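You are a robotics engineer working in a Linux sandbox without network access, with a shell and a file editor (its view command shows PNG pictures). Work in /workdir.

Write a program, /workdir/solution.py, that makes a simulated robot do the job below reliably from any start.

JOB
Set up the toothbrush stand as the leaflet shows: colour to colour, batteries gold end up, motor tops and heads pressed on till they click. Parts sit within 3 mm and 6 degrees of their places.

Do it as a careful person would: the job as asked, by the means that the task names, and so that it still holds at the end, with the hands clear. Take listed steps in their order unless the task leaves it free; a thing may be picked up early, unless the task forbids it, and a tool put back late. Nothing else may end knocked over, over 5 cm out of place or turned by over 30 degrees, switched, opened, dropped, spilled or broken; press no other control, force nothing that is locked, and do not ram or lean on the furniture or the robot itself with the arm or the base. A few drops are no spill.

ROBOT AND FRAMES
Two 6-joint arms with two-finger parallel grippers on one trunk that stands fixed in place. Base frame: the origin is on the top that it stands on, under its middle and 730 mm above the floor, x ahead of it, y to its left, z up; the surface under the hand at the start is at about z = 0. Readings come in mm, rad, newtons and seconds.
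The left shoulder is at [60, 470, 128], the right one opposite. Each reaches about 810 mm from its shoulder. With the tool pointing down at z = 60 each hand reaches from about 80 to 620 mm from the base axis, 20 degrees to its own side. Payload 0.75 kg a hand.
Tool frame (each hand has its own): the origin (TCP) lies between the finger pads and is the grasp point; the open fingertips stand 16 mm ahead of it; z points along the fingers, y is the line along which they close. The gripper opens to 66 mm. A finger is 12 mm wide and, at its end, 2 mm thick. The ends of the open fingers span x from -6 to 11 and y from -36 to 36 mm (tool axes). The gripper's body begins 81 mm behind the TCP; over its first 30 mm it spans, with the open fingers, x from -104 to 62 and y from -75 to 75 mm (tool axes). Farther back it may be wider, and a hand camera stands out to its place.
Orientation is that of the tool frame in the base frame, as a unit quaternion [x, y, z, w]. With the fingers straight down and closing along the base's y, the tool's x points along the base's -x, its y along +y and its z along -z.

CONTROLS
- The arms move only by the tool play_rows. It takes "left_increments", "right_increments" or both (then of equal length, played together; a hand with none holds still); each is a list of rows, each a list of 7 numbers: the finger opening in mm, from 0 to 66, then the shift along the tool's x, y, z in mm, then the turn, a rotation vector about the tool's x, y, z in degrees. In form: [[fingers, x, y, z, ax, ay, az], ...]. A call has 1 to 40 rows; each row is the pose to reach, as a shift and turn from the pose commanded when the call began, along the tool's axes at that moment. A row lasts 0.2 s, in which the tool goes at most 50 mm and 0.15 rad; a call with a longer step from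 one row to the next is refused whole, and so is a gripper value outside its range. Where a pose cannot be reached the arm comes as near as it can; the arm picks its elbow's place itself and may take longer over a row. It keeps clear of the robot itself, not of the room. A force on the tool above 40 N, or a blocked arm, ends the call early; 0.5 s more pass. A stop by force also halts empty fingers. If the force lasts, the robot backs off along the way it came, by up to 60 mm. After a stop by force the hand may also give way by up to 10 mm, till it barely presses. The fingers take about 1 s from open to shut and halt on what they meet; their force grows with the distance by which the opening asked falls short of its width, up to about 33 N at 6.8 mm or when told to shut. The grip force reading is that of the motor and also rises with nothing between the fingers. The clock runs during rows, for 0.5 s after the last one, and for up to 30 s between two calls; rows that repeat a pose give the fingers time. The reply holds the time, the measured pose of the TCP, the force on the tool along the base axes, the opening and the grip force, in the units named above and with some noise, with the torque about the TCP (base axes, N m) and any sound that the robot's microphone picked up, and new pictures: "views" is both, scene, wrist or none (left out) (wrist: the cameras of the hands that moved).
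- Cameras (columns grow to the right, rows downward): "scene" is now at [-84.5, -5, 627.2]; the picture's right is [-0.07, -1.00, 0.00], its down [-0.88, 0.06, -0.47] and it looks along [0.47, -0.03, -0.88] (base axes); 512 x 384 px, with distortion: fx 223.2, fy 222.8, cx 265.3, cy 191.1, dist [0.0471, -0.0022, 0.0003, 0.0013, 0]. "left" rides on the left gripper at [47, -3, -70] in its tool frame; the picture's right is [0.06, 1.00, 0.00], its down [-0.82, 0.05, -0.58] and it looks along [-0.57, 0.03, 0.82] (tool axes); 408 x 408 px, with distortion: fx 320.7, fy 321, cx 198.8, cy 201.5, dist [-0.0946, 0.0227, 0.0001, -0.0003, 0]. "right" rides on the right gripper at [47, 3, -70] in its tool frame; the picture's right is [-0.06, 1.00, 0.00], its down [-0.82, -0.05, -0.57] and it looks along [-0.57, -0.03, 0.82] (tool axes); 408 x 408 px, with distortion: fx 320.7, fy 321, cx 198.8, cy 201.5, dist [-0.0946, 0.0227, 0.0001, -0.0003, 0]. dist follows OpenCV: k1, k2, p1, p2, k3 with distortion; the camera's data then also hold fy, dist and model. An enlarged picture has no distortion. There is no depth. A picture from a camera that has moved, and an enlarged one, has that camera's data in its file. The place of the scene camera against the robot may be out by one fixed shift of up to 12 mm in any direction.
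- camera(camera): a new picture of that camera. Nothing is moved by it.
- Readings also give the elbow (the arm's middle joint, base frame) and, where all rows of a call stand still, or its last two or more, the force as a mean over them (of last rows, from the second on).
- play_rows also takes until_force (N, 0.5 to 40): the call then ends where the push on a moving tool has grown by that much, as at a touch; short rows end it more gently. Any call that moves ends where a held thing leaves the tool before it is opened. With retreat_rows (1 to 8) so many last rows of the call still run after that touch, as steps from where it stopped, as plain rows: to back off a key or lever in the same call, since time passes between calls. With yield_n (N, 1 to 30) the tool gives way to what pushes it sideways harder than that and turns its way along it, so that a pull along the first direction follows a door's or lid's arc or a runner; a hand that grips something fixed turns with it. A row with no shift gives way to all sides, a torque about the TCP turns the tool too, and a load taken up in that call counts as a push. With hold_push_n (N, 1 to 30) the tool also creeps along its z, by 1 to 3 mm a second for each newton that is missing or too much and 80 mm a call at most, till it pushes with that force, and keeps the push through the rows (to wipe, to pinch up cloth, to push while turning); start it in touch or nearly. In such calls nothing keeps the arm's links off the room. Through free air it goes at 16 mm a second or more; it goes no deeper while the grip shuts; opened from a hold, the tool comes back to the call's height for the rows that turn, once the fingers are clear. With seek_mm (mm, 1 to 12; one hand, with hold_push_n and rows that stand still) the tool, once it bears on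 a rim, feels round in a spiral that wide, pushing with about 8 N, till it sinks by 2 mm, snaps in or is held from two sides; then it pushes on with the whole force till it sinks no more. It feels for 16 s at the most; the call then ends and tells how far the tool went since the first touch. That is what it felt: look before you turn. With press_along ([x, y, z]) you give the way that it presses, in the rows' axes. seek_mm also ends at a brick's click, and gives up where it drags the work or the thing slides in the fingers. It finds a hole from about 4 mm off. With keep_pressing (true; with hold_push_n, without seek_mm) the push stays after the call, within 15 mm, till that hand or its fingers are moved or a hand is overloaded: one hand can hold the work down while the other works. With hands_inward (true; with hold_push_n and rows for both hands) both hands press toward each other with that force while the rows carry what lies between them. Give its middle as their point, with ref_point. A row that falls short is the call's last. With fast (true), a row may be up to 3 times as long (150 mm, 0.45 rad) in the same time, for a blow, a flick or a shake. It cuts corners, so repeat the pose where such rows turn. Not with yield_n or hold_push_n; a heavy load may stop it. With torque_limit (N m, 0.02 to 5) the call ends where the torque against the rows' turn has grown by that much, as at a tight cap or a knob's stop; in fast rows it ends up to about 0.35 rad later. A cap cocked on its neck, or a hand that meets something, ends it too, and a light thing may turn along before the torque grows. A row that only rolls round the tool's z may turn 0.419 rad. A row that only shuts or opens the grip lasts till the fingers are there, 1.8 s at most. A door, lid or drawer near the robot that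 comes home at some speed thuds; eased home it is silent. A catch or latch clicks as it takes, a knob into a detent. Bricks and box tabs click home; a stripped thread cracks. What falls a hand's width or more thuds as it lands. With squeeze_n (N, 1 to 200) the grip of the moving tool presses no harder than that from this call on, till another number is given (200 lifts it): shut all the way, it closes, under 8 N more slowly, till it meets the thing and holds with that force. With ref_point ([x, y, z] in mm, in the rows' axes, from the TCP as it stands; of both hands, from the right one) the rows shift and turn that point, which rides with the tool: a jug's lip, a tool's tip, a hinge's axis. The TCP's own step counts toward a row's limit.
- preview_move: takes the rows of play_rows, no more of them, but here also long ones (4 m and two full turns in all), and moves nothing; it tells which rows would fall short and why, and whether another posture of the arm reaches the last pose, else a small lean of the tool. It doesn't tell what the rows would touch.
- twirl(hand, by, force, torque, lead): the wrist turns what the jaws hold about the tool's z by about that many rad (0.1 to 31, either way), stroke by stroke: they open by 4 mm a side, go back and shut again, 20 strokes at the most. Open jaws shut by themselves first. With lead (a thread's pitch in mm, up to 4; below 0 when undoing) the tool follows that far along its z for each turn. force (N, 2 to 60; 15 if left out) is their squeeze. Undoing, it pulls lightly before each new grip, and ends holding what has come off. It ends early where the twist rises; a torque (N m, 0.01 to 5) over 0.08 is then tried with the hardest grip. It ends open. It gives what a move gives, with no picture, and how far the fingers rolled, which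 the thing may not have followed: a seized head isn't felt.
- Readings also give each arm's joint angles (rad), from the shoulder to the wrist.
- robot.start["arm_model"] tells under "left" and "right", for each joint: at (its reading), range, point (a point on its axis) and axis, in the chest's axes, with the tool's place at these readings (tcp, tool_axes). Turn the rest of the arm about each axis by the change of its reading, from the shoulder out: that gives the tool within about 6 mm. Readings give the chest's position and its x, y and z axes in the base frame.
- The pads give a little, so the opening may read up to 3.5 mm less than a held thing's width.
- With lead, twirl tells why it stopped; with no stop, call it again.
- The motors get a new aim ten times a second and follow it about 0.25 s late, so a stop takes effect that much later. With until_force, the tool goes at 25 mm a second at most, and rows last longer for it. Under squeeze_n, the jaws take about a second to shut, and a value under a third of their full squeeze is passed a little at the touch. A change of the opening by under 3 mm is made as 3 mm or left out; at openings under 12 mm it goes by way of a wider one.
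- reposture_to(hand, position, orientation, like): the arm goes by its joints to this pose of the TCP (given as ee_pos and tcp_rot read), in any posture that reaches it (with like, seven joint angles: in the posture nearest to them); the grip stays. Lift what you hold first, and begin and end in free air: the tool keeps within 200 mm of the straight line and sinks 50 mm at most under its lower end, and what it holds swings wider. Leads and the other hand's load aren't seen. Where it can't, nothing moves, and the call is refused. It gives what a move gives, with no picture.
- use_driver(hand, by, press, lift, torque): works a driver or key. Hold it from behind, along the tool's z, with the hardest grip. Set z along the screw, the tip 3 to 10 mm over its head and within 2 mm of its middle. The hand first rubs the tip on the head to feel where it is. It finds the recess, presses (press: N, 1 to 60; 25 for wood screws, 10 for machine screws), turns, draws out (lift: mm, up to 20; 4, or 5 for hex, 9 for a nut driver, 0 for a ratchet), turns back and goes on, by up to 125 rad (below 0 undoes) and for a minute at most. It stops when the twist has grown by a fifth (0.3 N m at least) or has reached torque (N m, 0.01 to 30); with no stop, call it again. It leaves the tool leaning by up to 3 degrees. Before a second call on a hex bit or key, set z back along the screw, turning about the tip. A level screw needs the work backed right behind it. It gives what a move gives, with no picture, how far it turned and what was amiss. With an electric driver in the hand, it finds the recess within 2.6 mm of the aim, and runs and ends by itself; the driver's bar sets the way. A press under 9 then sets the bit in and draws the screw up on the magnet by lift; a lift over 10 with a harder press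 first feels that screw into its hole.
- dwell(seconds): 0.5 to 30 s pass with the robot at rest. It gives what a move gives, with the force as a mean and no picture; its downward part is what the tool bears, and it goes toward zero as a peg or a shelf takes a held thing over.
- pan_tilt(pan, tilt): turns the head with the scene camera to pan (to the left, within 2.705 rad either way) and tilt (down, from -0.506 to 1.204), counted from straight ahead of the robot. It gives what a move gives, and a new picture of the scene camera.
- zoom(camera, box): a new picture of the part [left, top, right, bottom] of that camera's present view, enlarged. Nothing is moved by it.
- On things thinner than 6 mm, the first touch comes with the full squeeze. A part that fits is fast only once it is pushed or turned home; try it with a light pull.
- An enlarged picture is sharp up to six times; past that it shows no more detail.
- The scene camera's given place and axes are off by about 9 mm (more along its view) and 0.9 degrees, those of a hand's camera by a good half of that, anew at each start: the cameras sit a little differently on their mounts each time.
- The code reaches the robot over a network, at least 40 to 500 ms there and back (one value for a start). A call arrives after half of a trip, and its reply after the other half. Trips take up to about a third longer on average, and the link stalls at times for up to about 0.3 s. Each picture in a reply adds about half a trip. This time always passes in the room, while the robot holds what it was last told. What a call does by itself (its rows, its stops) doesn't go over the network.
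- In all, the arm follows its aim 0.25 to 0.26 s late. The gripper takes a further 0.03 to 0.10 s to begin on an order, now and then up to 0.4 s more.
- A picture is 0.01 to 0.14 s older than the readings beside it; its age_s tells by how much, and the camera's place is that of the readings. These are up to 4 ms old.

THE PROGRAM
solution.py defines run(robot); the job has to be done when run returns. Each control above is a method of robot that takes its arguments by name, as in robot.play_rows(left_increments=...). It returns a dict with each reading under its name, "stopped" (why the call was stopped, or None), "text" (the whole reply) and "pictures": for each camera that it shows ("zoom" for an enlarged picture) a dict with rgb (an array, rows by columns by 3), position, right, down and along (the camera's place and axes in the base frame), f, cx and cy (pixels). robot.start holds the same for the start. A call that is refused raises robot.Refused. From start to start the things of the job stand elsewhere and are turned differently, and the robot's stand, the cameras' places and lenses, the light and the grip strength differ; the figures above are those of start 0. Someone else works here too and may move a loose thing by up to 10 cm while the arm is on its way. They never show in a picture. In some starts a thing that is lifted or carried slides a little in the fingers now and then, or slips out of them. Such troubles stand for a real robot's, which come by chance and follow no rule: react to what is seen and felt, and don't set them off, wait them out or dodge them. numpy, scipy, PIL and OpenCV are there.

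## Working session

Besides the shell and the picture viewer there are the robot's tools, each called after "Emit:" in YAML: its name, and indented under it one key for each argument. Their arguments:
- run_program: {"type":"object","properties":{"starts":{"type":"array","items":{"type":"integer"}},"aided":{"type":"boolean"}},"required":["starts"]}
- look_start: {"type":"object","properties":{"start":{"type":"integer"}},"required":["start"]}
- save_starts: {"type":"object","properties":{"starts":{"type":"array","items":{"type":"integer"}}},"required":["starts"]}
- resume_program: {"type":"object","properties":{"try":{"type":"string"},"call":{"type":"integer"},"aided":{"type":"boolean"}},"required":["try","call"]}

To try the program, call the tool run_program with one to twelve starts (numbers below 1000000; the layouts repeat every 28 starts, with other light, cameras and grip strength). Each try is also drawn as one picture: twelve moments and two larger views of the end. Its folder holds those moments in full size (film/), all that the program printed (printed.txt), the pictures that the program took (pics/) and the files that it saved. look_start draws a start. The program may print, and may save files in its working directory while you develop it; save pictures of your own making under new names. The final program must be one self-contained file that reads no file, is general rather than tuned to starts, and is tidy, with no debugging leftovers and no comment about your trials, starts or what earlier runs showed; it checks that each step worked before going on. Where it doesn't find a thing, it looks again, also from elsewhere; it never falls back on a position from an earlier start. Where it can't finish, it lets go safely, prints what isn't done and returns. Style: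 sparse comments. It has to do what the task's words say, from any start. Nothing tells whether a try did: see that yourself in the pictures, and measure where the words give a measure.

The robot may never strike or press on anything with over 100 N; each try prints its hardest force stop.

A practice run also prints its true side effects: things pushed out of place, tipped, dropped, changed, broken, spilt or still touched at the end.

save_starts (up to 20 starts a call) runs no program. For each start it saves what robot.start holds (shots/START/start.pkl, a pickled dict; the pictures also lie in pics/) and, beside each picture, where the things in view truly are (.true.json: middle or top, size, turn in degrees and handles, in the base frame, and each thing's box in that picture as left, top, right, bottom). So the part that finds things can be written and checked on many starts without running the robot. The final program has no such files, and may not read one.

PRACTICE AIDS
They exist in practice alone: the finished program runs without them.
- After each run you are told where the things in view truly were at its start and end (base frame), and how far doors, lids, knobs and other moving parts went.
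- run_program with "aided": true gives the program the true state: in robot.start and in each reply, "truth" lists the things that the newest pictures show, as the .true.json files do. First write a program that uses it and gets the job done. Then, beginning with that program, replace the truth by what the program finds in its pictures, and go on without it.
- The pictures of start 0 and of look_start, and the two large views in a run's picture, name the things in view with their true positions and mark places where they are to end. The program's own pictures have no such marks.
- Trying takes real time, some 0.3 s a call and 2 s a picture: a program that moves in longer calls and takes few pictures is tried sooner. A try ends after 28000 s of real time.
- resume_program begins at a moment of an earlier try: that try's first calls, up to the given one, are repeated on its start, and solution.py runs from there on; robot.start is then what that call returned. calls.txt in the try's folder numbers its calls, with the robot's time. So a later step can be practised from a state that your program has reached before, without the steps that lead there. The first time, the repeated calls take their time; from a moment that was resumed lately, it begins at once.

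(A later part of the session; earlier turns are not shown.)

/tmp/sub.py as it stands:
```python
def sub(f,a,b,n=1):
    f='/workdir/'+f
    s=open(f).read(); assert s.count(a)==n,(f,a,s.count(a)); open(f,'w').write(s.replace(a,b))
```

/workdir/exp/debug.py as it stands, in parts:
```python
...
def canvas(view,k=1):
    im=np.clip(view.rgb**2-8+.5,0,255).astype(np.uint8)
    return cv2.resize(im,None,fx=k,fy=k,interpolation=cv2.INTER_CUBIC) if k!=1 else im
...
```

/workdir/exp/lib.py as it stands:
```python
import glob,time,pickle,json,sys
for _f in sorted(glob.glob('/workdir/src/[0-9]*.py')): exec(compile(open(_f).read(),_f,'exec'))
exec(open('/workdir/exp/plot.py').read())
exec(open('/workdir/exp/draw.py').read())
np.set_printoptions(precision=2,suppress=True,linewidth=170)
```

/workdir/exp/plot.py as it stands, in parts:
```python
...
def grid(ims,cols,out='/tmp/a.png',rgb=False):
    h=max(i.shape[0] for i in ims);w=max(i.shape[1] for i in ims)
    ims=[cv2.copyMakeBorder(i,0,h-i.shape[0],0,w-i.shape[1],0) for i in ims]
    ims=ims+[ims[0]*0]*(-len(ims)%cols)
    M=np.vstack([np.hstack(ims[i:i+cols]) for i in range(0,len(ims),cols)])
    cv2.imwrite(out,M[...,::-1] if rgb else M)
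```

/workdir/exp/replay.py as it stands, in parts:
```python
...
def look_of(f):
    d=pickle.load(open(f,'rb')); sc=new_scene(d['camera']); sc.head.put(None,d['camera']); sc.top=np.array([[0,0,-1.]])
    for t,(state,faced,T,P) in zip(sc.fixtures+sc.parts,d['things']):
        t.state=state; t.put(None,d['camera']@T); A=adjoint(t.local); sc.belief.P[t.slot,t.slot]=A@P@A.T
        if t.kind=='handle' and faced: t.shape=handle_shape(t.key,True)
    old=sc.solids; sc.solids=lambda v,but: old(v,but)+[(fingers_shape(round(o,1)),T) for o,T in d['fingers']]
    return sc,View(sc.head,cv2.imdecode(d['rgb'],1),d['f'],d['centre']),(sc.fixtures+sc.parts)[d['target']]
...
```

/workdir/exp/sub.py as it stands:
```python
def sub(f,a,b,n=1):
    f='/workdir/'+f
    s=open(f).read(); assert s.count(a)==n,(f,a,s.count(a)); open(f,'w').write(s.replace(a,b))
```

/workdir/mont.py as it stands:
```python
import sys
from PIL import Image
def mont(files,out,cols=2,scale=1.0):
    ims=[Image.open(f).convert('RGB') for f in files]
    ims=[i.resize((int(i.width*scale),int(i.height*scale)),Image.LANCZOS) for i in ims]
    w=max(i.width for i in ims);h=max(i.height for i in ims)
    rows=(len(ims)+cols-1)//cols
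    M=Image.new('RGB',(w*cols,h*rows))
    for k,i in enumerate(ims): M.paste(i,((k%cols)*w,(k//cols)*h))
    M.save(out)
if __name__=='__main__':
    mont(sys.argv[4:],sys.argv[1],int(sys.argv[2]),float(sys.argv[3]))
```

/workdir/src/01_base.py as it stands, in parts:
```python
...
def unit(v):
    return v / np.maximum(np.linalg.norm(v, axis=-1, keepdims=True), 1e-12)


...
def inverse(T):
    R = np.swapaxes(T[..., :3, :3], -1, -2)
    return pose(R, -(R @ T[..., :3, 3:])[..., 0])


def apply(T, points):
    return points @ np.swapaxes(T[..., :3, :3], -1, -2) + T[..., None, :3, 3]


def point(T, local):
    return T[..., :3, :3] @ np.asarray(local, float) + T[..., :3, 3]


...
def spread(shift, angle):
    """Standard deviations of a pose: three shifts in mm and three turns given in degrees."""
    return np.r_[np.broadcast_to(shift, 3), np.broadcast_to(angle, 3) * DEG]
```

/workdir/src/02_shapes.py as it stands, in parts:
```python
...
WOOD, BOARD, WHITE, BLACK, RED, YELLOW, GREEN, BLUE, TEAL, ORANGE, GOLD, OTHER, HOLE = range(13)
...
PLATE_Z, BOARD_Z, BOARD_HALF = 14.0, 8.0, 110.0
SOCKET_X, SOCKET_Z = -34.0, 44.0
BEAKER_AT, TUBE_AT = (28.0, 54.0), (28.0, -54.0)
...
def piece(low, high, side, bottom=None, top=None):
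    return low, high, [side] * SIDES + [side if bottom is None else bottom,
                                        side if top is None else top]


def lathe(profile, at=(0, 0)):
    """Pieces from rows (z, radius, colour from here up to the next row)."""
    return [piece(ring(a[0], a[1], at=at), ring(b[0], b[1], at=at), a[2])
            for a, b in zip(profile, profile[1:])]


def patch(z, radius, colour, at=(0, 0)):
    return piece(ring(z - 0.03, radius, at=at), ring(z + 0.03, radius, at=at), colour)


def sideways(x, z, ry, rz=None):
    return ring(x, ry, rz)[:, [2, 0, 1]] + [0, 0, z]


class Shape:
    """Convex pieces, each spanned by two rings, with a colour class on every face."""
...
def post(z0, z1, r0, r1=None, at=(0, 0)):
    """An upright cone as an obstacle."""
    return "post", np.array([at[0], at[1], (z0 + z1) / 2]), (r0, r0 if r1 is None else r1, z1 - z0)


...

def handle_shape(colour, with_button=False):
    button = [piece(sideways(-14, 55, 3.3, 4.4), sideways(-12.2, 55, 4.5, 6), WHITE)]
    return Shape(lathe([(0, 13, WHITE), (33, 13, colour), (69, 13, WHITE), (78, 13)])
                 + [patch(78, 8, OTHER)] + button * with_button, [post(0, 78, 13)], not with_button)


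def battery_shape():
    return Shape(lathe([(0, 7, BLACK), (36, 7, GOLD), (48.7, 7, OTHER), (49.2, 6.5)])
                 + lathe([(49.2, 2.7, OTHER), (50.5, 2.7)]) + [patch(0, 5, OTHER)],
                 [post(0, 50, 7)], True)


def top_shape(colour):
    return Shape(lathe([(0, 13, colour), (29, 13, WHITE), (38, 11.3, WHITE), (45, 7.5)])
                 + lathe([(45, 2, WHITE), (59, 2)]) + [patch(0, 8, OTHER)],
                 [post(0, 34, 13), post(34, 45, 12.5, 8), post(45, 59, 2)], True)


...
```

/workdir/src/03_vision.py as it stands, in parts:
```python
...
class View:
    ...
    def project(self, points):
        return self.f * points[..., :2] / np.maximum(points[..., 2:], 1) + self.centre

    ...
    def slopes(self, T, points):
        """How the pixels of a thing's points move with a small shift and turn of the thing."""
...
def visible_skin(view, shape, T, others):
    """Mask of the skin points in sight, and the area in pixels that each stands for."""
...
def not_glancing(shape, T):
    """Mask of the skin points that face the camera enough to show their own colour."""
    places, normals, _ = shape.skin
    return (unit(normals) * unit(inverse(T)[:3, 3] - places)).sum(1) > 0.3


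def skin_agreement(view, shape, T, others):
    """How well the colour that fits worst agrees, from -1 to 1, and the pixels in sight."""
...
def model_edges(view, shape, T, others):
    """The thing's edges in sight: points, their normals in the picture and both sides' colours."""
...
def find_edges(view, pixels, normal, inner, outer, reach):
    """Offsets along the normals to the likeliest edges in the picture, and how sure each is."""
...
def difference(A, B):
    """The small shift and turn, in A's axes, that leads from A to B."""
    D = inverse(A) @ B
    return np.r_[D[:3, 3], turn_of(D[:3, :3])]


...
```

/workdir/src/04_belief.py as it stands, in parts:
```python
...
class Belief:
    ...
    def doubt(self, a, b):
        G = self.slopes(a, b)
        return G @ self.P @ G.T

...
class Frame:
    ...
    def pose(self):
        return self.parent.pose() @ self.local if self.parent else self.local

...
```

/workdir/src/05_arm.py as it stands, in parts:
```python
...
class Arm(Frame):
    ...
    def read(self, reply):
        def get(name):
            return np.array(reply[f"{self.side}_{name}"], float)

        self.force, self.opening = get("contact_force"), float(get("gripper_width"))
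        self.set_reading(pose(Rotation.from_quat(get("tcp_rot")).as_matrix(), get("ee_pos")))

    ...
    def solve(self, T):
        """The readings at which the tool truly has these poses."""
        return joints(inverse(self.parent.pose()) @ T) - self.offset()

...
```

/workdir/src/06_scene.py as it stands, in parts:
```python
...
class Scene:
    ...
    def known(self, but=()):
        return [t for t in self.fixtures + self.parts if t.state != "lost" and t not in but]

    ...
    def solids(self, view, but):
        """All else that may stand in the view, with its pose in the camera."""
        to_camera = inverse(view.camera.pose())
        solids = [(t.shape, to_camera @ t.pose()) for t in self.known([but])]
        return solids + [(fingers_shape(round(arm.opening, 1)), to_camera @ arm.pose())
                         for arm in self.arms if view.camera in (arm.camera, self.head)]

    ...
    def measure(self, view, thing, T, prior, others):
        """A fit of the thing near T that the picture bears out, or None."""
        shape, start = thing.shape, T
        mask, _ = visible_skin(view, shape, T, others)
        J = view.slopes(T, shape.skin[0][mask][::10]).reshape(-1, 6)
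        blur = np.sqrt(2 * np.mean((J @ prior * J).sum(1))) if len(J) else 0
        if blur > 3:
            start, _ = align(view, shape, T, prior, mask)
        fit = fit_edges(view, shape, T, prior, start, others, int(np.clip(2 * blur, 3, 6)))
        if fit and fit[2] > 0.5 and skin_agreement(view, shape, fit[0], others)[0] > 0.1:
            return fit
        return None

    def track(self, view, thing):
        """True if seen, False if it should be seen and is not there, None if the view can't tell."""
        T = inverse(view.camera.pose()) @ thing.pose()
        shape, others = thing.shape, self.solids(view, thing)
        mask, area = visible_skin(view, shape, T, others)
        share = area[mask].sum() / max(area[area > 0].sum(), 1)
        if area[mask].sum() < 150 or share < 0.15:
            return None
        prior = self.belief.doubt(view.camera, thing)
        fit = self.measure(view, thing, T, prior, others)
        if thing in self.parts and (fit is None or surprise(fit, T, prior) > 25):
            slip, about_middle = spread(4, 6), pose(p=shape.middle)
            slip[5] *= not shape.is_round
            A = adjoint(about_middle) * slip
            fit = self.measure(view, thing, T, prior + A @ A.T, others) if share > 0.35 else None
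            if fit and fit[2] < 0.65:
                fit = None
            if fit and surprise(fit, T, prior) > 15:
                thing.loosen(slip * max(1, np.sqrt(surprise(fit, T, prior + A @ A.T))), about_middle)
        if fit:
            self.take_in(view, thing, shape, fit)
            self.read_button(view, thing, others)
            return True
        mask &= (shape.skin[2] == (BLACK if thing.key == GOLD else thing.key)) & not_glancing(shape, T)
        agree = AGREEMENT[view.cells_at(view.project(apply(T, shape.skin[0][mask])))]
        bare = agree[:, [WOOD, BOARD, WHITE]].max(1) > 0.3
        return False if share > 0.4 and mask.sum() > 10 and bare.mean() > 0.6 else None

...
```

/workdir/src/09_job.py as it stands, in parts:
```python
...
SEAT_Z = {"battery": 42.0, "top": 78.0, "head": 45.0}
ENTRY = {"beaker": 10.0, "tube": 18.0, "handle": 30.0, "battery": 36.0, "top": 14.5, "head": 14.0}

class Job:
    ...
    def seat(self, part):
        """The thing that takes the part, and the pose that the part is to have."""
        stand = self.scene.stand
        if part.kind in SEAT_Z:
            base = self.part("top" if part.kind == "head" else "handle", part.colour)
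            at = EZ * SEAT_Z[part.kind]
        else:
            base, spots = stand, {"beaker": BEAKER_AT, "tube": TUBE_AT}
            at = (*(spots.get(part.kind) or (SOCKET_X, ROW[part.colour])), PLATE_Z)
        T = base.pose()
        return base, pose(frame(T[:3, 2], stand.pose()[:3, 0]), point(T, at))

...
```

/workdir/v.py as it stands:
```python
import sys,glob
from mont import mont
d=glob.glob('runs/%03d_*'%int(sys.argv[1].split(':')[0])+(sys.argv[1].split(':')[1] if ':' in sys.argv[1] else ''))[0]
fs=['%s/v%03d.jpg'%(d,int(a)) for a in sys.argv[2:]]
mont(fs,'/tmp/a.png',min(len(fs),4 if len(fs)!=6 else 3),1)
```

```bash
cd /workdir && awk '/===== beaker/{f=1} f' runs/013_start0/dbg.txt | cut -c1-400 | head -130
```

```text
30 ===== beaker 37s
30 plan beaker cost 0.3 left tilt 0 at 57 room 20.0
33   v8 True d [-4.  -0.8 -0.5 -0.2  0.3  0. ] cam 2.5 n2
33 plan beaker cost 0.3 left tilt 0 at 57 room 20.0
35   v9 True d [-0.4 -0.   0.3 -0.   0.1 -0. ] cam 0.3 n2
35 plan beaker cost 0.3 left tilt 0 at 57 room 20.0
37   v10 True d [-0.2 -0.5  0.4  0.  -0.   0.1] cam 0.5 n1
39   v11 True d [-0.2 -0.3  0.5 -0.  -0.   0.1] cam 0.5 n1
41 at grasp [-0.2 -0.1 -0.8 -0.1  0.1 -0.3]
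42 closed 51.7 want 54.1 12.1
44   v12 True d [ 0.2 -0.   0.9 -1.4  0.5  0. ] cam 0.0 n1
44 goes to 0 [301.3  30.3  15.1] left 0.0
46   v13 True d [ 0.  -0.   0.  -0.2 -0.1 -0. ] cam 2.1 n2
48   v14 True d [ 0.  0.  0. -0. -0. -0.] cam 0.0 n1
48  hover [-0.9  0.3 16.4  0.3  0.4 -0.2]
49  entered [-0.8 -1.4  4.3 -0.   0.6  0.2] [ 1.1 -1.   4.3]
50  down [-1.1 -1.9  1.  -0.   0.6  0.2] [ 3.1 -2.8  8.2]
53   v15 True d [-0.3  1.4 -1.1  0.6 -1.  -0.1] cam 0.8 n2
53 SET beaker [  0.2  -0.4  -1.3   1.    0.1 120.2]
53 ===== tube 53s
53 plan tube cost 0.3 right tilt 0 at 91 room 20.0
56   v16 True d [ 3.5 -0.6 -1.2  0.  -0.4 -0.3] cam 2.0 n2
56 plan tube cost 0.3 right tilt 0 at 91 room 20.0
58   v17 True d [ 0.2 -0.7  0.1  0.1 -0.1  0.3] cam 1.0 n2
61   v18 True d [ 0.2 -0.2 -0.2  0.1 -0.1  0.1] cam 0.3 n2
62 at grasp [ 0.5  0.1  1.  -0.   0.1  0.1]
63 closed 10.3 want 10.1 13.9
65   v19 True d [ 0.2 -0.2 -0.5  0.2 -0.2  0.6] cam 0.0 n1
65 goes to 0 [302.4 -77.4  15.1] left 0.0
67   v20 True d [-0.1  0.  -1.3  0.5  0.  -0.5] cam 2.7 n6
69   v21 True d [-0.1 -0.2 -1.4  0.   0.  -0.7] cam 1.3 n3
69  hover [-2.7  1.8 20.5  0.2 -0.1 -0.7]
71   v22 True d [-0.  -0.1 -0.9  0.   0.  -0.4] cam 0.3 n3
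71  hover [-1.5  1.4 21.7  0.3 -0.2 -0.3]
73   v23 True d [-0.  -0.1 -0.6  0.1  0.  -0.1] cam 0.4 n3
73  hover [-1.   1.3 22.8  0.1  0.  -0. ]
74  entered [ 0.4 -0.6 11.7 -0.2  0.3  0.1] [3.5 1.6 1.9]
75  down [ 0.4 -0.6  0.1 -0.3  0.4  0.2] [0.3 1.5 4.4]
78   v24 None d [-0.   0.2 -0.4  0.1 -0.  -0. ] cam 0.7 n7 GONE battery
78   searched False 25
78 SET tube [   0.6    1.2    0.3    1.1    1.  -179.7]
78 ===== red handle 73s
81   v26 True d [-1.3 -3.8  1.6 -0.3  0.4  0.2] cam 2.4 n7
82   v27 True d [ 0.1 -0.  -0.2  0.3 -0.2  0.1] cam 0.4 n4
84   v28 True d [ 2.2  1.   1.3  0.3 -0.3  0.2] cam 1.5 n5
85   v29 True d [ 0.   0.1 -0.1 -0.1  0.2 -0. ] cam 0.4 n2
87   v30 True d [-3.1 -1.7  0.5 -0.6  0.3  0.3] cam 1.9 n6
88   v31 True d [ 0.   0.   0.  -0.1 -0.2  0. ] cam 0.4 n2
91   v32 True d [ 1.3  1.2  0.4  0.3 -0.1 -0. ] cam 1.4 n3
92   v33 True d [-0.1 -0.2 -0.2 -0.4  0.1 -0. ] cam 0.6 n1
92 plan red handle cost 0.4 left tilt 0 at 65 room 20.0
94   v34 True d [-0.1 -2.3  1.2 -0.1 -0.  -0.1] cam 2.5 n3
94 plan red handle cost 0.3 left tilt 0 at 65 room 20.0
96   v35 True d [-0.   0.1  0.6 -0.1  0.   0. ] cam 0.6 n2
98   v36 True d [-0.  -0.2  0.1  0.  -0.  -0. ] cam 0.3 n2
98 at grasp [ 0.8  0.5  0.7  0.1  0.2 -0. ]
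99 closed 24.9 want 26.0 32.9
101   v37 True d [-0.5  1.1  0.7  0.2  0.6 -0. ] cam 0.2 n2
101 goes to 0 [244.4  56.7  15.6] left 0.0
103   v38 True d [-0.  0. -0.  0.  0.  0.] cam 2.2 n4
105   v39 True d [ 0.   0.  -0.1  0.1  0.   0. ] cam 0.7 n3 GONE battery
105  hover [-0.1  1.6 35.1  0.1  0.1 -0.1]
106  entered [-0.6  0.6 23.7  0.1  0.1 -0.1] [ 0.1 -2.5  3.1]
107  down [-0.   0.1  0.7 -0.1  0.1  0.1] [ 0.6 -0.8  9.5]
110   v40 True d [ 0.   0.6  0.2 -0.3  0.1 -0.1] cam 1.3 n4 GONE battery
110 SET red handle [ 0.4 -0.3 -0.2 -0.6 -0.  45.2]
110 ===== yellow handle 105s
110 plan yellow handle cost 0.5 left tilt 0 at 65 room 20.0
112   v41 True d [ 2.9  1.9  1.3  1.8 -1.8  2.9] cam 1.3 n3
112 plan yellow handle cost 0.4 left tilt 0 at 65 room 20.0
114   v42 True d [ 0.3 -0.3 -0.8  0.2 -0.2  0.1] cam 0.9 n3
116   v43 True d [ 0.3  0.2 -0.   0.2 -0.1  0.4] cam 0.2 n1
116 at grasp [ 0.8  0.2  0.4  0.  -0.1  0.6]
117 closed 24.9 want 26.0 32.8
119   v44 True d [ 0.9  0.2  0.2  0.2 -0.3  1.2] cam 0.5 n3
119 goes to 0 [243.7   2.7  15.3] left 0.0
121   v45 True d [ 0.   0.  -0.1  0.   0.1  0. ] cam 1.8 n4
123   v46 True d [ 0.  0.  0.  0. -0. -0.] cam 0.2 n4
123  hover [ 0.4 -0.8 35.6 -0.3 -0.1 -0.1]
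124  entered [ 0.8  0.5 24.6  0.1 -0.2  0.2] [ 0.5 -1.5  3.9]
125  down [-0.  -0.5  0.1 -0.3 -0.1  0.1] [ 0.3 -4.3  8.3]
128   v47 True d [ 0.2 -0.7  0.5  0.1 -1.2 -0.6] cam 0.5 n5
128 SET yellow handle [ 1.5 -0.6  0.8  0.  -1.4 -0.5]
128 ===== green handle 126s
130   v48 True d [-2.2  3.   2.2  0.2  0.3 -0. ] cam 4.4 n9
131   v49 True d [ 0.  -0.2 -0.4 -0.3 -0.1  0. ] cam 0.2 n1
133   v50 True d [ 1.8  0.5  0.9  0.2 -0.2  0. ] cam 1.6 n2
134   v51 True d [ 0.1  0.3 -0.4  0.   0.3 -0.1] cam 0.7 n1
136   v52 True d [-2.3 -1.6  0.5 -0.1  0.2  0.1] cam 2.0 n6
137   v53 True d [ 0.1 -0.2 -0.2  0.1 -0.1  0. ] cam 0.3 n3
140   v54 True d [  1.    0.2  -0.4   0.1  -0.2 -33. ] cam 0.9 n3
140 plan green handle cost 0.8 left tilt -15 at 65 room 20.0
143   v55 True d [-1.2 -0.3  0.7 -0.2  0.1  0.1] cam 1.0 n4
143 plan green handle cost 0.7 left tilt -15 at 65 room 20.0
145   v56 True d [ 0.  -0.2  0.3 -0.1  0.   0.2] cam 0.2 n4
147   v57 True d [-0.3 -0.   0.3  0.   0.   0.4] cam 0.4 n4
147 at grasp [-0.  -0.1  0.2 -0.   0.2  0.6]
148 closed 23.8 want 26.0 33.0
150   v58 True d [ 0.1 -0.2  0.   0.2 -0.1  2.6] cam 1.5 n3
150 goes to 0 [243.  -51.4  15.2] left 0.0
152   v59 True d [ 0.   0.1  0.   0.1 -0.   0.1] cam 1.6 n6
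154   v60 True d [ 0.   0.  -0.   0.1 -0.   0.2] cam 0.3 n4
154  hover [ 0.6  1.2 35.   0.3 -0.1 -0. ]
155  entered [ 0.5 -0.7 27.   0.  -0.1 -0.1] [ 0.3 -2.1  4.2]
157   v61 True d [ 0.   0.   0.   0.1 -0.   0. ] cam 0.2 n4
157  hover [ 0.2  0.1 35.5  0.5  0.2  0.3]
158  entered [-0.1 -0.1 24.4 -0.2 -0.1  0.2] [  5.7 -14.6   0.6]
159  down [-0.1 -0.6  2.2 -0.3 -0.2  0.1] [ 0.  -1.1  4.4]
162   v62 True d [ 0.4 -0.4 -1.1  0.1  0.3 -0. ] cam 0.3 n6
162 SET green handle [-0.3  0.2  0.8  0.   0.2 -0.1]
162 ===== blue handle 169s
162 plan blue handle cost 1.4 left tilt -29 at 66 room 20.0
164   v63 True d [ 1.7 -0.   2.   0.  -0.3  0.5] cam 2.2 n8
164 plan blue handle cost 1.4 left tilt -29 at 66 room 20.0
166   v64 True d [-0.1 -0.4 -0.2  0.   0.2  0.7] cam 0.5 n7
168   v65 True d [ 0.1 -0.3 -0.3  0.   0.1  0.2] cam 0.4 n4
168 at grasp [ 0.7  0.4  0.3  0.1 -0.   0.1]
169 closed 24.9 want 26.0 32.8
171   v66 True d [-0.1 -0.2 -0.3  0.8  0.5  3.2] cam 0.1 n5
171 goes to 0 [ 242.9 -105.3   15. ] left 0.0
173   v67 True d [-0.   0.1 -0.1  0.   0.   0.1] cam 1.7 n4
175   v68 True d [ 0.   0.  -0.   0.   0.   0.2] cam 0.5 n2
175  hover [ 1.  -0.3 39.3 -0.2 -0.1  0.5]
176  entered [ 0.8 -1.9 26.1 -0.5 -0.   0.2] [ 1.6 -6.5  8.7]
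177  down [ 0.7 -2.6  1.1 -0.7 -0.1  0.4] [ 1.6 -5.2  4.9]
180   v69 True d [-0.5  1.5 -1.6  1.3  0.4 -0.3] cam 0.9 n4
180 SET blue handle [ 0.5 -0.7 -1.1  0.7  0.2  0. ]
180 ===== battery 191s
180 plan battery cost 3.2 left tilt 0 at 42 room 19.972240803810504
182   v70 True d [-0.8  0.2  0.1  0.1  0.1 -0.1] cam 0.7 n7
```

```bash
cd /workdir; awk '/===== battery/{f=1} f' runs/013_start0/dbg.txt | grep -v ' v[0-9]* True' | cut -c1-500 | head -50; python3 v.py 13 26 28 30 32 42 44 54 66
```

```text
180 ===== battery 191s
180 plan battery cost 3.2 left tilt 0 at 42 room 19.972240803810504
182 plan battery cost 3.2 left tilt 0 at 42 room 20.0
184   v71 False d [-0.8  0.5 -1.2  0.   0.1 -0. ] cam 1.5 n1 GONE battery
184   searched False 72
187   v73 False d [0. 0. 0. 0. 0. 0.] cam 0.0 n0 GONE battery
187   searched False 74
188 at grasp [-0.   0.5  0.4 -0.1  0.2 -0.1]
189 closed 12.5 want 14.0 23.3
191   v75 False d [ 0. -0.  0. -0.  0.  0.] cam 1.1 n1 GONE battery
191 goes to 0 [244.5  57.3  58. ] left 0.0
195  hover [-0.4  0.3 44.2  0.5  0.3  0. ]
196  entered [ 0.1 -0.6 30.  -0.  -0.1  0. ] [ 1.6 -1.3  3.9]
197  down [-0.7  2.5 -0.5  0.3  0.3  0.2] [ 1.7 -6.9  8.4]
200   v78 None d [ 0.3  0.3  0.1  0.  -0.  -0. ] cam 0.8 n9
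200   searched False 79
200 SET battery [  0.3  -2.4  -0.4  -0.3   0.5 150.2]
200 ===== battery 214s
200 plan battery cost 3.3 left tilt 0 at 42 room 20.0
202 plan battery cost 3.3 left tilt 0 at 42 room 20.0
204   v81 False d [0. 0. 0. 0. 0. 0.] cam 0.0 n0 GONE battery
204   searched False 82
207 at grasp [ 0.7 -0.7 -0.1  0.  -0.   0.1]
208 closed 12.8 want 14.0 22.4
210 goes to 0 [244.1   2.3  58. ] left 0.0
214  hover [ 1.6  0.1 40.9 -0.   0.   0. ]
215  entered [ 1.  -0.5 30.2 -0.1 -0.   0. ] [ 1.1 -1.8  3. ]
216  down [-0.1 -0.7 -1.1 -0.2  0.2  0. ] [ 1.  -2.5  5.6]
219   v87 None d [-0.1  0.  -0.2  0.  -0.  -0. ] cam 0.6 n7
219   searched False 88
219 SET battery [ 0.6 -0.8 -0.8 -0.2  0.1 15.1]
219 ===== battery 234s
219 plan battery cost 3.8 left tilt -29 at 45 room 20.0
221 plan battery cost 3.8 left tilt -29 at 45 room 20.0
227 at grasp [-0.6 -0.1  1.  -0.   0.3 -0.1]
228 closed 12.8 want 14.0 22.7
230 goes to 0 [243.7 -51.4  58. ] left 0.0
234  hover [ 1.5  0.2 41.9  0.4 -0.   0.2]
235  entered [ 1.1  0.1 29.3  0.2 -0.3  0.1] [ 0.7 -2.2  3. ]
236  down [-0.2 -1.4  1.1 -0.6 -0.1 -0. ] [-0.8 -0.4  6.4]
239 SET battery [ 0.1  1.  -0.6 -1.  -0.4 14.7]
239 ===== battery 255s
241 plan battery cost 5.2 left tilt -50 at 46 room 14.52363888660621
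243   v97 False d [-0.  0. -0. -0.  0. -0.] cam 0.0 n0 GONE battery
243   searched False 98
243 File "solution.py", line 1944, in f | job=Job(Recorder(robot)); job.survey(); [job.calibrate(h) for h in job.hands]; job.work(STEPS[:3]); job.park(); checkpoint(job,job.scene.stand); summary(job) | File "solution.py", line 1866, in work | self.bring(part) | File "solution.py", line 1837, in bring | hand, onward = self.take(part, goal) | File "solution.py", line 1753, in take | raise Trouble("the " + part.name + " has gone") | <run_path>.Trouble: the battery has gone | 
243 time 259
```

View /tmp/a.png

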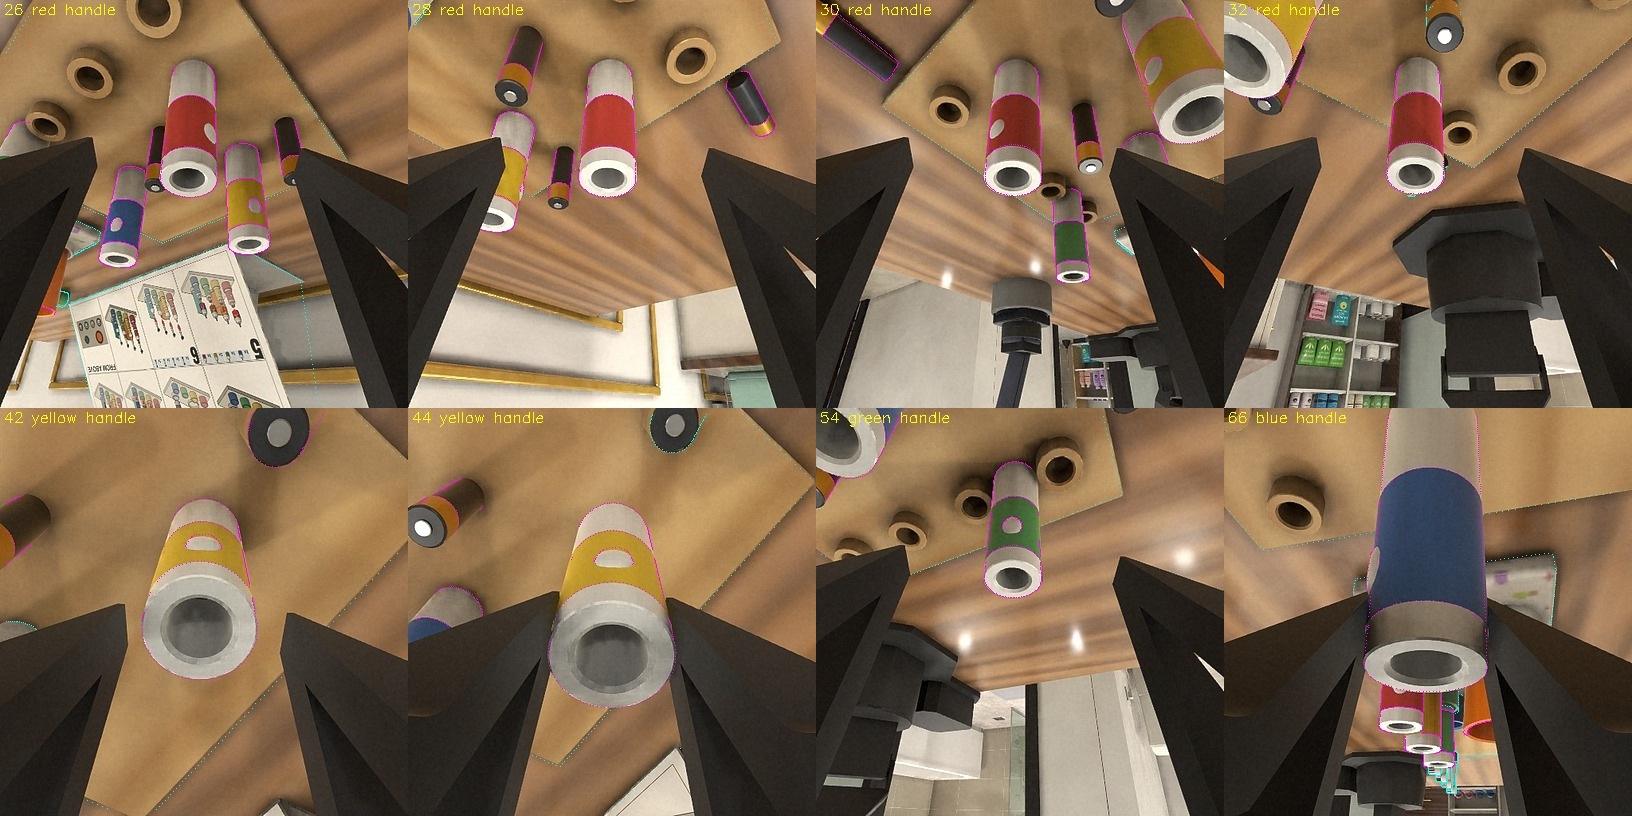

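```bash
cd /workdir && cat >> exp/replay.py <<'E'
def closeup(f,size=400,mm=22,at=None,thing=None,track=True,edges=True):
    sc,v,t=look_of(f); t=t if thing is None else [x for x in sc.known() if x.name==thing][0]
    r=sc.track(v,t) if track else None
    T=inverse(v.camera.pose())@t.pose(); p=point(T,t.shape.middle if at is None else at); u=v.project(p); k=size/2/(mm*v.f/p[2])
    M=np.array([[k,0,size/2-k*u[0]],[0,k,size/2-k*u[1]]]); im=cv2.warpAffine(canvas(v),M,(size,size),flags=cv2.INTER_CUBIC)
    if edges:
        for q in v.project(apply(T,model_edges(v,t.shape,T,sc.solids(v,t))[0]))*k+M[:,2]: cv2.circle(im,tuple(int(a+.5) for a in q),1,(255,0,255),-1)
    cv2.putText(im,'%s %s'%(f[-7:-4],r),(3,14),0,.5,(255,255,0)); return im
E
cat > /tmp/t.py <<'E'
exec(open('/workdir/exp/replay.py').read())
f=lambda n:'runs/013_start0/l%03d.pkl'%n
grid([closeup(f(n),mm=18,at=(-6,0,55)) for n in (44,57,66,58)]+[closeup(f(n),mm=20,at=(0,0,35)) for n in (71,75,91,97)],4,rgb=True)
E
python3 /tmp/t.py
```

```text
(no output)
```

View /tmp/a.png

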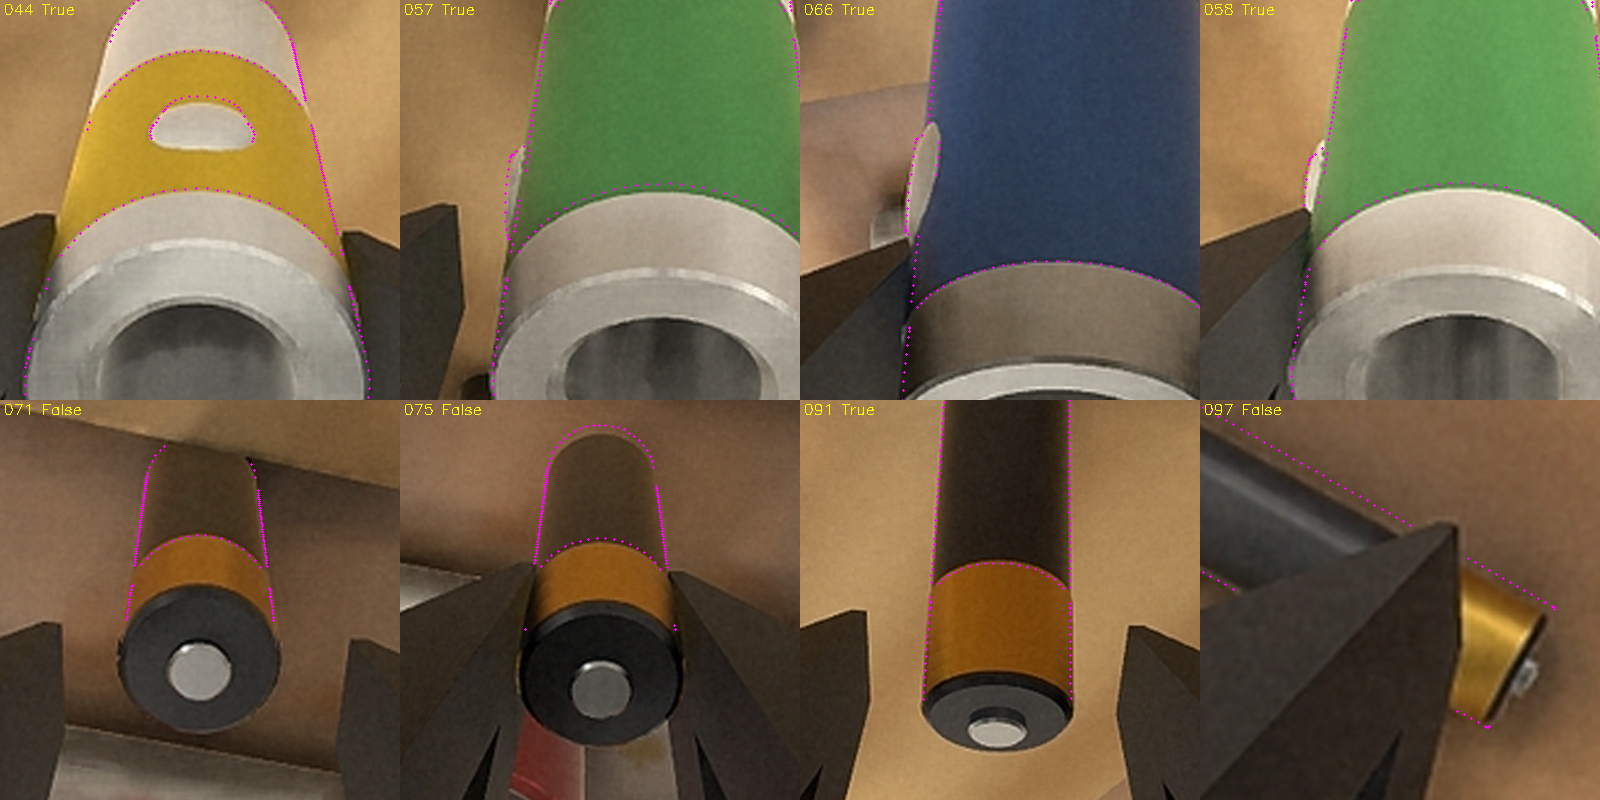

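```bash
cd /workdir && python3 - <<'E'
exec(open('exp/sub.py').read())
s=open('src/02_shapes.py').read()
a=s.index('def handle_shape'); b=s.index('def top_shape')
s=s[:a]+'''def handle_shape(colour, with_button=False):
    body = lathe([(0, 12.2, WHITE), (0.8, 13, WHITE), (33, 13, colour), (69, 13, WHITE),
                  (77.2, 13, WHITE), (78, 12.2)])
    button = [piece(sideways(-14.3, BUTTON_Z, 3, 4), sideways(-12.2, BUTTON_Z, 5.5, 7.5), OTHER)]
    return Shape(body + [patch(78, 8, OTHER)] + button * with_button, [post(0, 78, 13)],
                 not with_button)


def battery_shape():
    return Shape(lathe([(0, 6.3, BLACK), (0.7, 7, BLACK), (36, 7, GOLD), (48, 7, BLACK), (48.7, 6.3)])
                 + lathe([(48.7, 2.7, OTHER), (50, 2.7)]) + [patch(0, 5, OTHER)],
                 [post(0, 50, 7)], True)


'''+s[b:]
s=s.replace('SOCKET_X, SOCKET_Z = -34.0, 44.0','SOCKET_X, SOCKET_Z, FLOOR_Z, BUTTON_Z = -34.0, 44.0, 16.0, 55.0')
open('src/02_shapes.py','w').write(s)
sub('src/03_vision.py','.sum(1) > 0.3\n','.sum(1) > 0.5\n')
sub('src/06_scene.py','''        if fit and fit[2] > 0.5 and skin_agreement(view, shape, fit[0], others)[0] > 0.1:
''','''        if fit and fit[2] > 0.5 and \\
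                skin_agreement(view, shape, fit[0], others)[0] > min(0.1, 1.4 - 2 * fit[2]):
''')
sub('src/06_scene.py','bare = agree[:, [WOOD, BOARD, WHITE]].max(1) > 0.3','bare = agree[:, [WOOD, BOARD] + [WHITE] * (thing.key != GOLD)].max(1) > 0.3')
sub('src/09_job.py','PLATE_Z)\n        T = base','FLOOR_Z)\n        T = base')
sub('src/09_job.py','{"beaker": 10.0, "tube": 18.0, "handle": 30.0,','{"beaker": 8.0, "tube": 16.0, "handle": 28.0,')
E
cat > exp/t_shape.py <<'E'
"""python3 exp/t_shape.py kind run...: joint fit of ring heights and radii over all close looks"""
exec(open('/workdir/exp/replay.py').read())
kind=sys.argv[1]; rows=[]; N=0
for run in sys.argv[2:]:
  for f in sorted(glob.glob('runs/%s_*/l[0-9]*.pkl'%run)):
    sc,v,_=look_of(f)
    for t in sc.known():
        if t.kind!=kind: continue
        T=inverse(v.camera.pose())@t.pose(); far=np.linalg.norm(point(T,t.shape.middle))
        if v.f/far<1.7: continue
        others=sc.solids(v,t); m,area=visible_skin(v,t.shape,T,others)
        if area[m].sum()<0.6*area[area>0].sum(): continue
        P=sc.belief.doubt(v.camera,t); fit=sc.measure(v,t,T,P,others)
        if not fit or fit[2]<.6: continue
        pts,n,i,o,out=model_edges(v,t.shape,fit[0],others); px=v.project(apply(fit[0],pts)); off,sure=find_edges(v,px,n,i,o,4)
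        J=np.einsum('ni,nij->nj',n,v.slopes(fit[0],pts)); rows.append((pts,J,off,sure,out,v.f/far,P,difference(T,fit[0]))); shape=t.shape
knots=np.unique(np.r_[shape.low[:,0,2],shape.high[:,0,2]].round(1)); knots=knots[np.r_[True,np.diff(knots)>.2]]
if kind=='head': knots=np.array([0,16,35,53,66.])
K=len(knots); print(len(rows),'looks'); x=np.zeros(3*K+1); est=[np.zeros(6) for _ in rows]
for it in range(8):
    A=np.diag(np.r_[np.full(K,1/1**2),np.full(2*K,1/.7**2),1/.5**2]); b=np.zeros(3*K+1); keep=[];res=[]
    for (pts,J,off,sure,out,scale,P,d),e in zip(rows,est):
        W=np.array([np.interp(pts[:,2],knots,np.eye(K)[k]) for k in range(K)]).T; r=unit(pts*[1,1,0])
        gx,gy=J[:,0]*r[:,0],J[:,1]*r[:,1]
        if kind!='tube': gx,gy=gx+gy,0*gy
        G=np.c_[W*J[:,2:3],W*gx[:,None],W*gy[:,None],out]; J=J*[1,1,1,1,1,not shape.is_round]
        miss=off-J@e-G@x; w=sure/(1+(miss/(3 if it<2 else 1.2))**2)**2*.3; S=np.linalg.inv(P*4+np.diag(spread(.5,.5)**2))
        Hp=J.T*w@J+S; C=J.T*w@G; bp=J.T*w@off-S@d
        A+=G.T*w@G-C.T@np.linalg.solve(Hp,C); b+=G.T*w@off-C.T@np.linalg.solve(Hp,bp); keep.append((Hp,C,bp)); res.append(np.median(abs(miss))/scale)
    x=np.linalg.solve(A,b); est=[np.linalg.solve(Hp,bp-C@x) for Hp,C,bp in keep]
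sd=np.sqrt(np.diag(np.linalg.inv(A)))
for k in range(K): print('z %.1f dz %.2f(%.2f) dr %.2f(%.2f)'%(knots[k],x[k],sd[k],x[K+k],sd[K+k]),'dry %.2f(%.2f)'%(x[2*K+k],sd[2*K+k]) if kind=='tube' else '')
print('grown px %.2f, median miss mm %.3f'%(x[-1],np.mean(res)))
E
for k in handle battery top head beaker tube; do (python3 exp/t_shape.py $k 013 > /tmp/s_$k.txt 2>&1 &) ; done; sleep 150; tail -n 12 /tmp/s_*.txt
```

```text
==> /tmp/s_battery.txt <==
31 looks
z 0.0 dz -0.13(0.55) dr 0.34(0.46) 
z 0.7 dz -0.50(0.33) dr 0.00(0.07) 
z 36.0 dz 0.11(0.28) dr 0.23(0.06) 
z 48.0 dz 0.51(0.27) dr 0.35(0.05) 
z 48.7 dz 0.59(0.32) dr 0.36(0.25) 
z 50.0 dz 0.00(1.00) dr 0.00(0.70) 
grown px -0.45, median miss mm 0.096

==> /tmp/s_beaker.txt <==
8 looks
z 0.0 dz 0.51(0.91) dr -0.28(0.24) 
z 75.0 dz -0.08(0.54) dr 0.05(0.19) 
grown px 1.50, median miss mm 0.118

==> /tmp/s_handle.txt <==
55 looks
z 0.0 dz 0.00(1.00) dr 0.00(0.70) 
z 0.8 dz 0.24(0.30) dr 0.21(0.05) 
z 33.0 dz 0.35(0.24) dr 0.33(0.04) 
z 55.0 dz -0.02(0.96) dr 0.34(0.04) 
z 69.0 dz 0.71(0.22) dr 0.33(0.04) 
z 77.2 dz 0.57(0.20) dr 0.12(0.04) 
z 78.0 dz 0.16(0.21) dr 0.52(0.12) 
grown px -0.10, median miss mm 0.054

==> /tmp/s_head.txt <==
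3 looks
z 0.0 dz 0.05(0.97) dr -0.37(0.25) 
z 16.0 dz 0.45(0.65) dr 0.16(0.19) 
z 35.0 dz 0.02(0.77) dr 0.21(0.20) 
z 53.0 dz -0.50(0.69) dr -0.18(0.23) 
z 66.0 dz -0.04(0.97) dr -0.18(0.34) 
grown px -0.03, median miss mm 0.073

==> /tmp/s_top.txt <==
Traceback (most recent call last):
  File "/workdir/exp/t_shape.py", line 17, in <module>
    knots=np.unique(np.r_[shape.low[:,0,2],shape.high[:,0,2]].round(1)); knots=knots[np.r_[True,np.diff(knots)>.2]]
                          ^^^^^
NameError: name 'shape' is not defined. Did you mean: 'Shape'?

==> /tmp/s_tube.txt <==
2 looks
z 0.0 dz 0.00(1.00) dr 0.00(0.70) dry 0.00(0.70)
z 16.0 dz 0.09(0.89) dr 0.16(0.40) dry 0.21(0.40)
z 40.0 dz -0.03(0.99) dr -0.24(0.46) dry -0.25(0.62)
z 63.0 dz -0.08(1.00) dr -0.18(0.59) dry 0.15(0.51)
z 87.0 dz 0.04(1.00) dr 0.06(0.69) dry 0.14(0.66)
z 110.0 dz -0.01(0.81) dr 0.02(0.65) dry -0.07(0.69)
grown px -0.14, median miss mm 0.225
```

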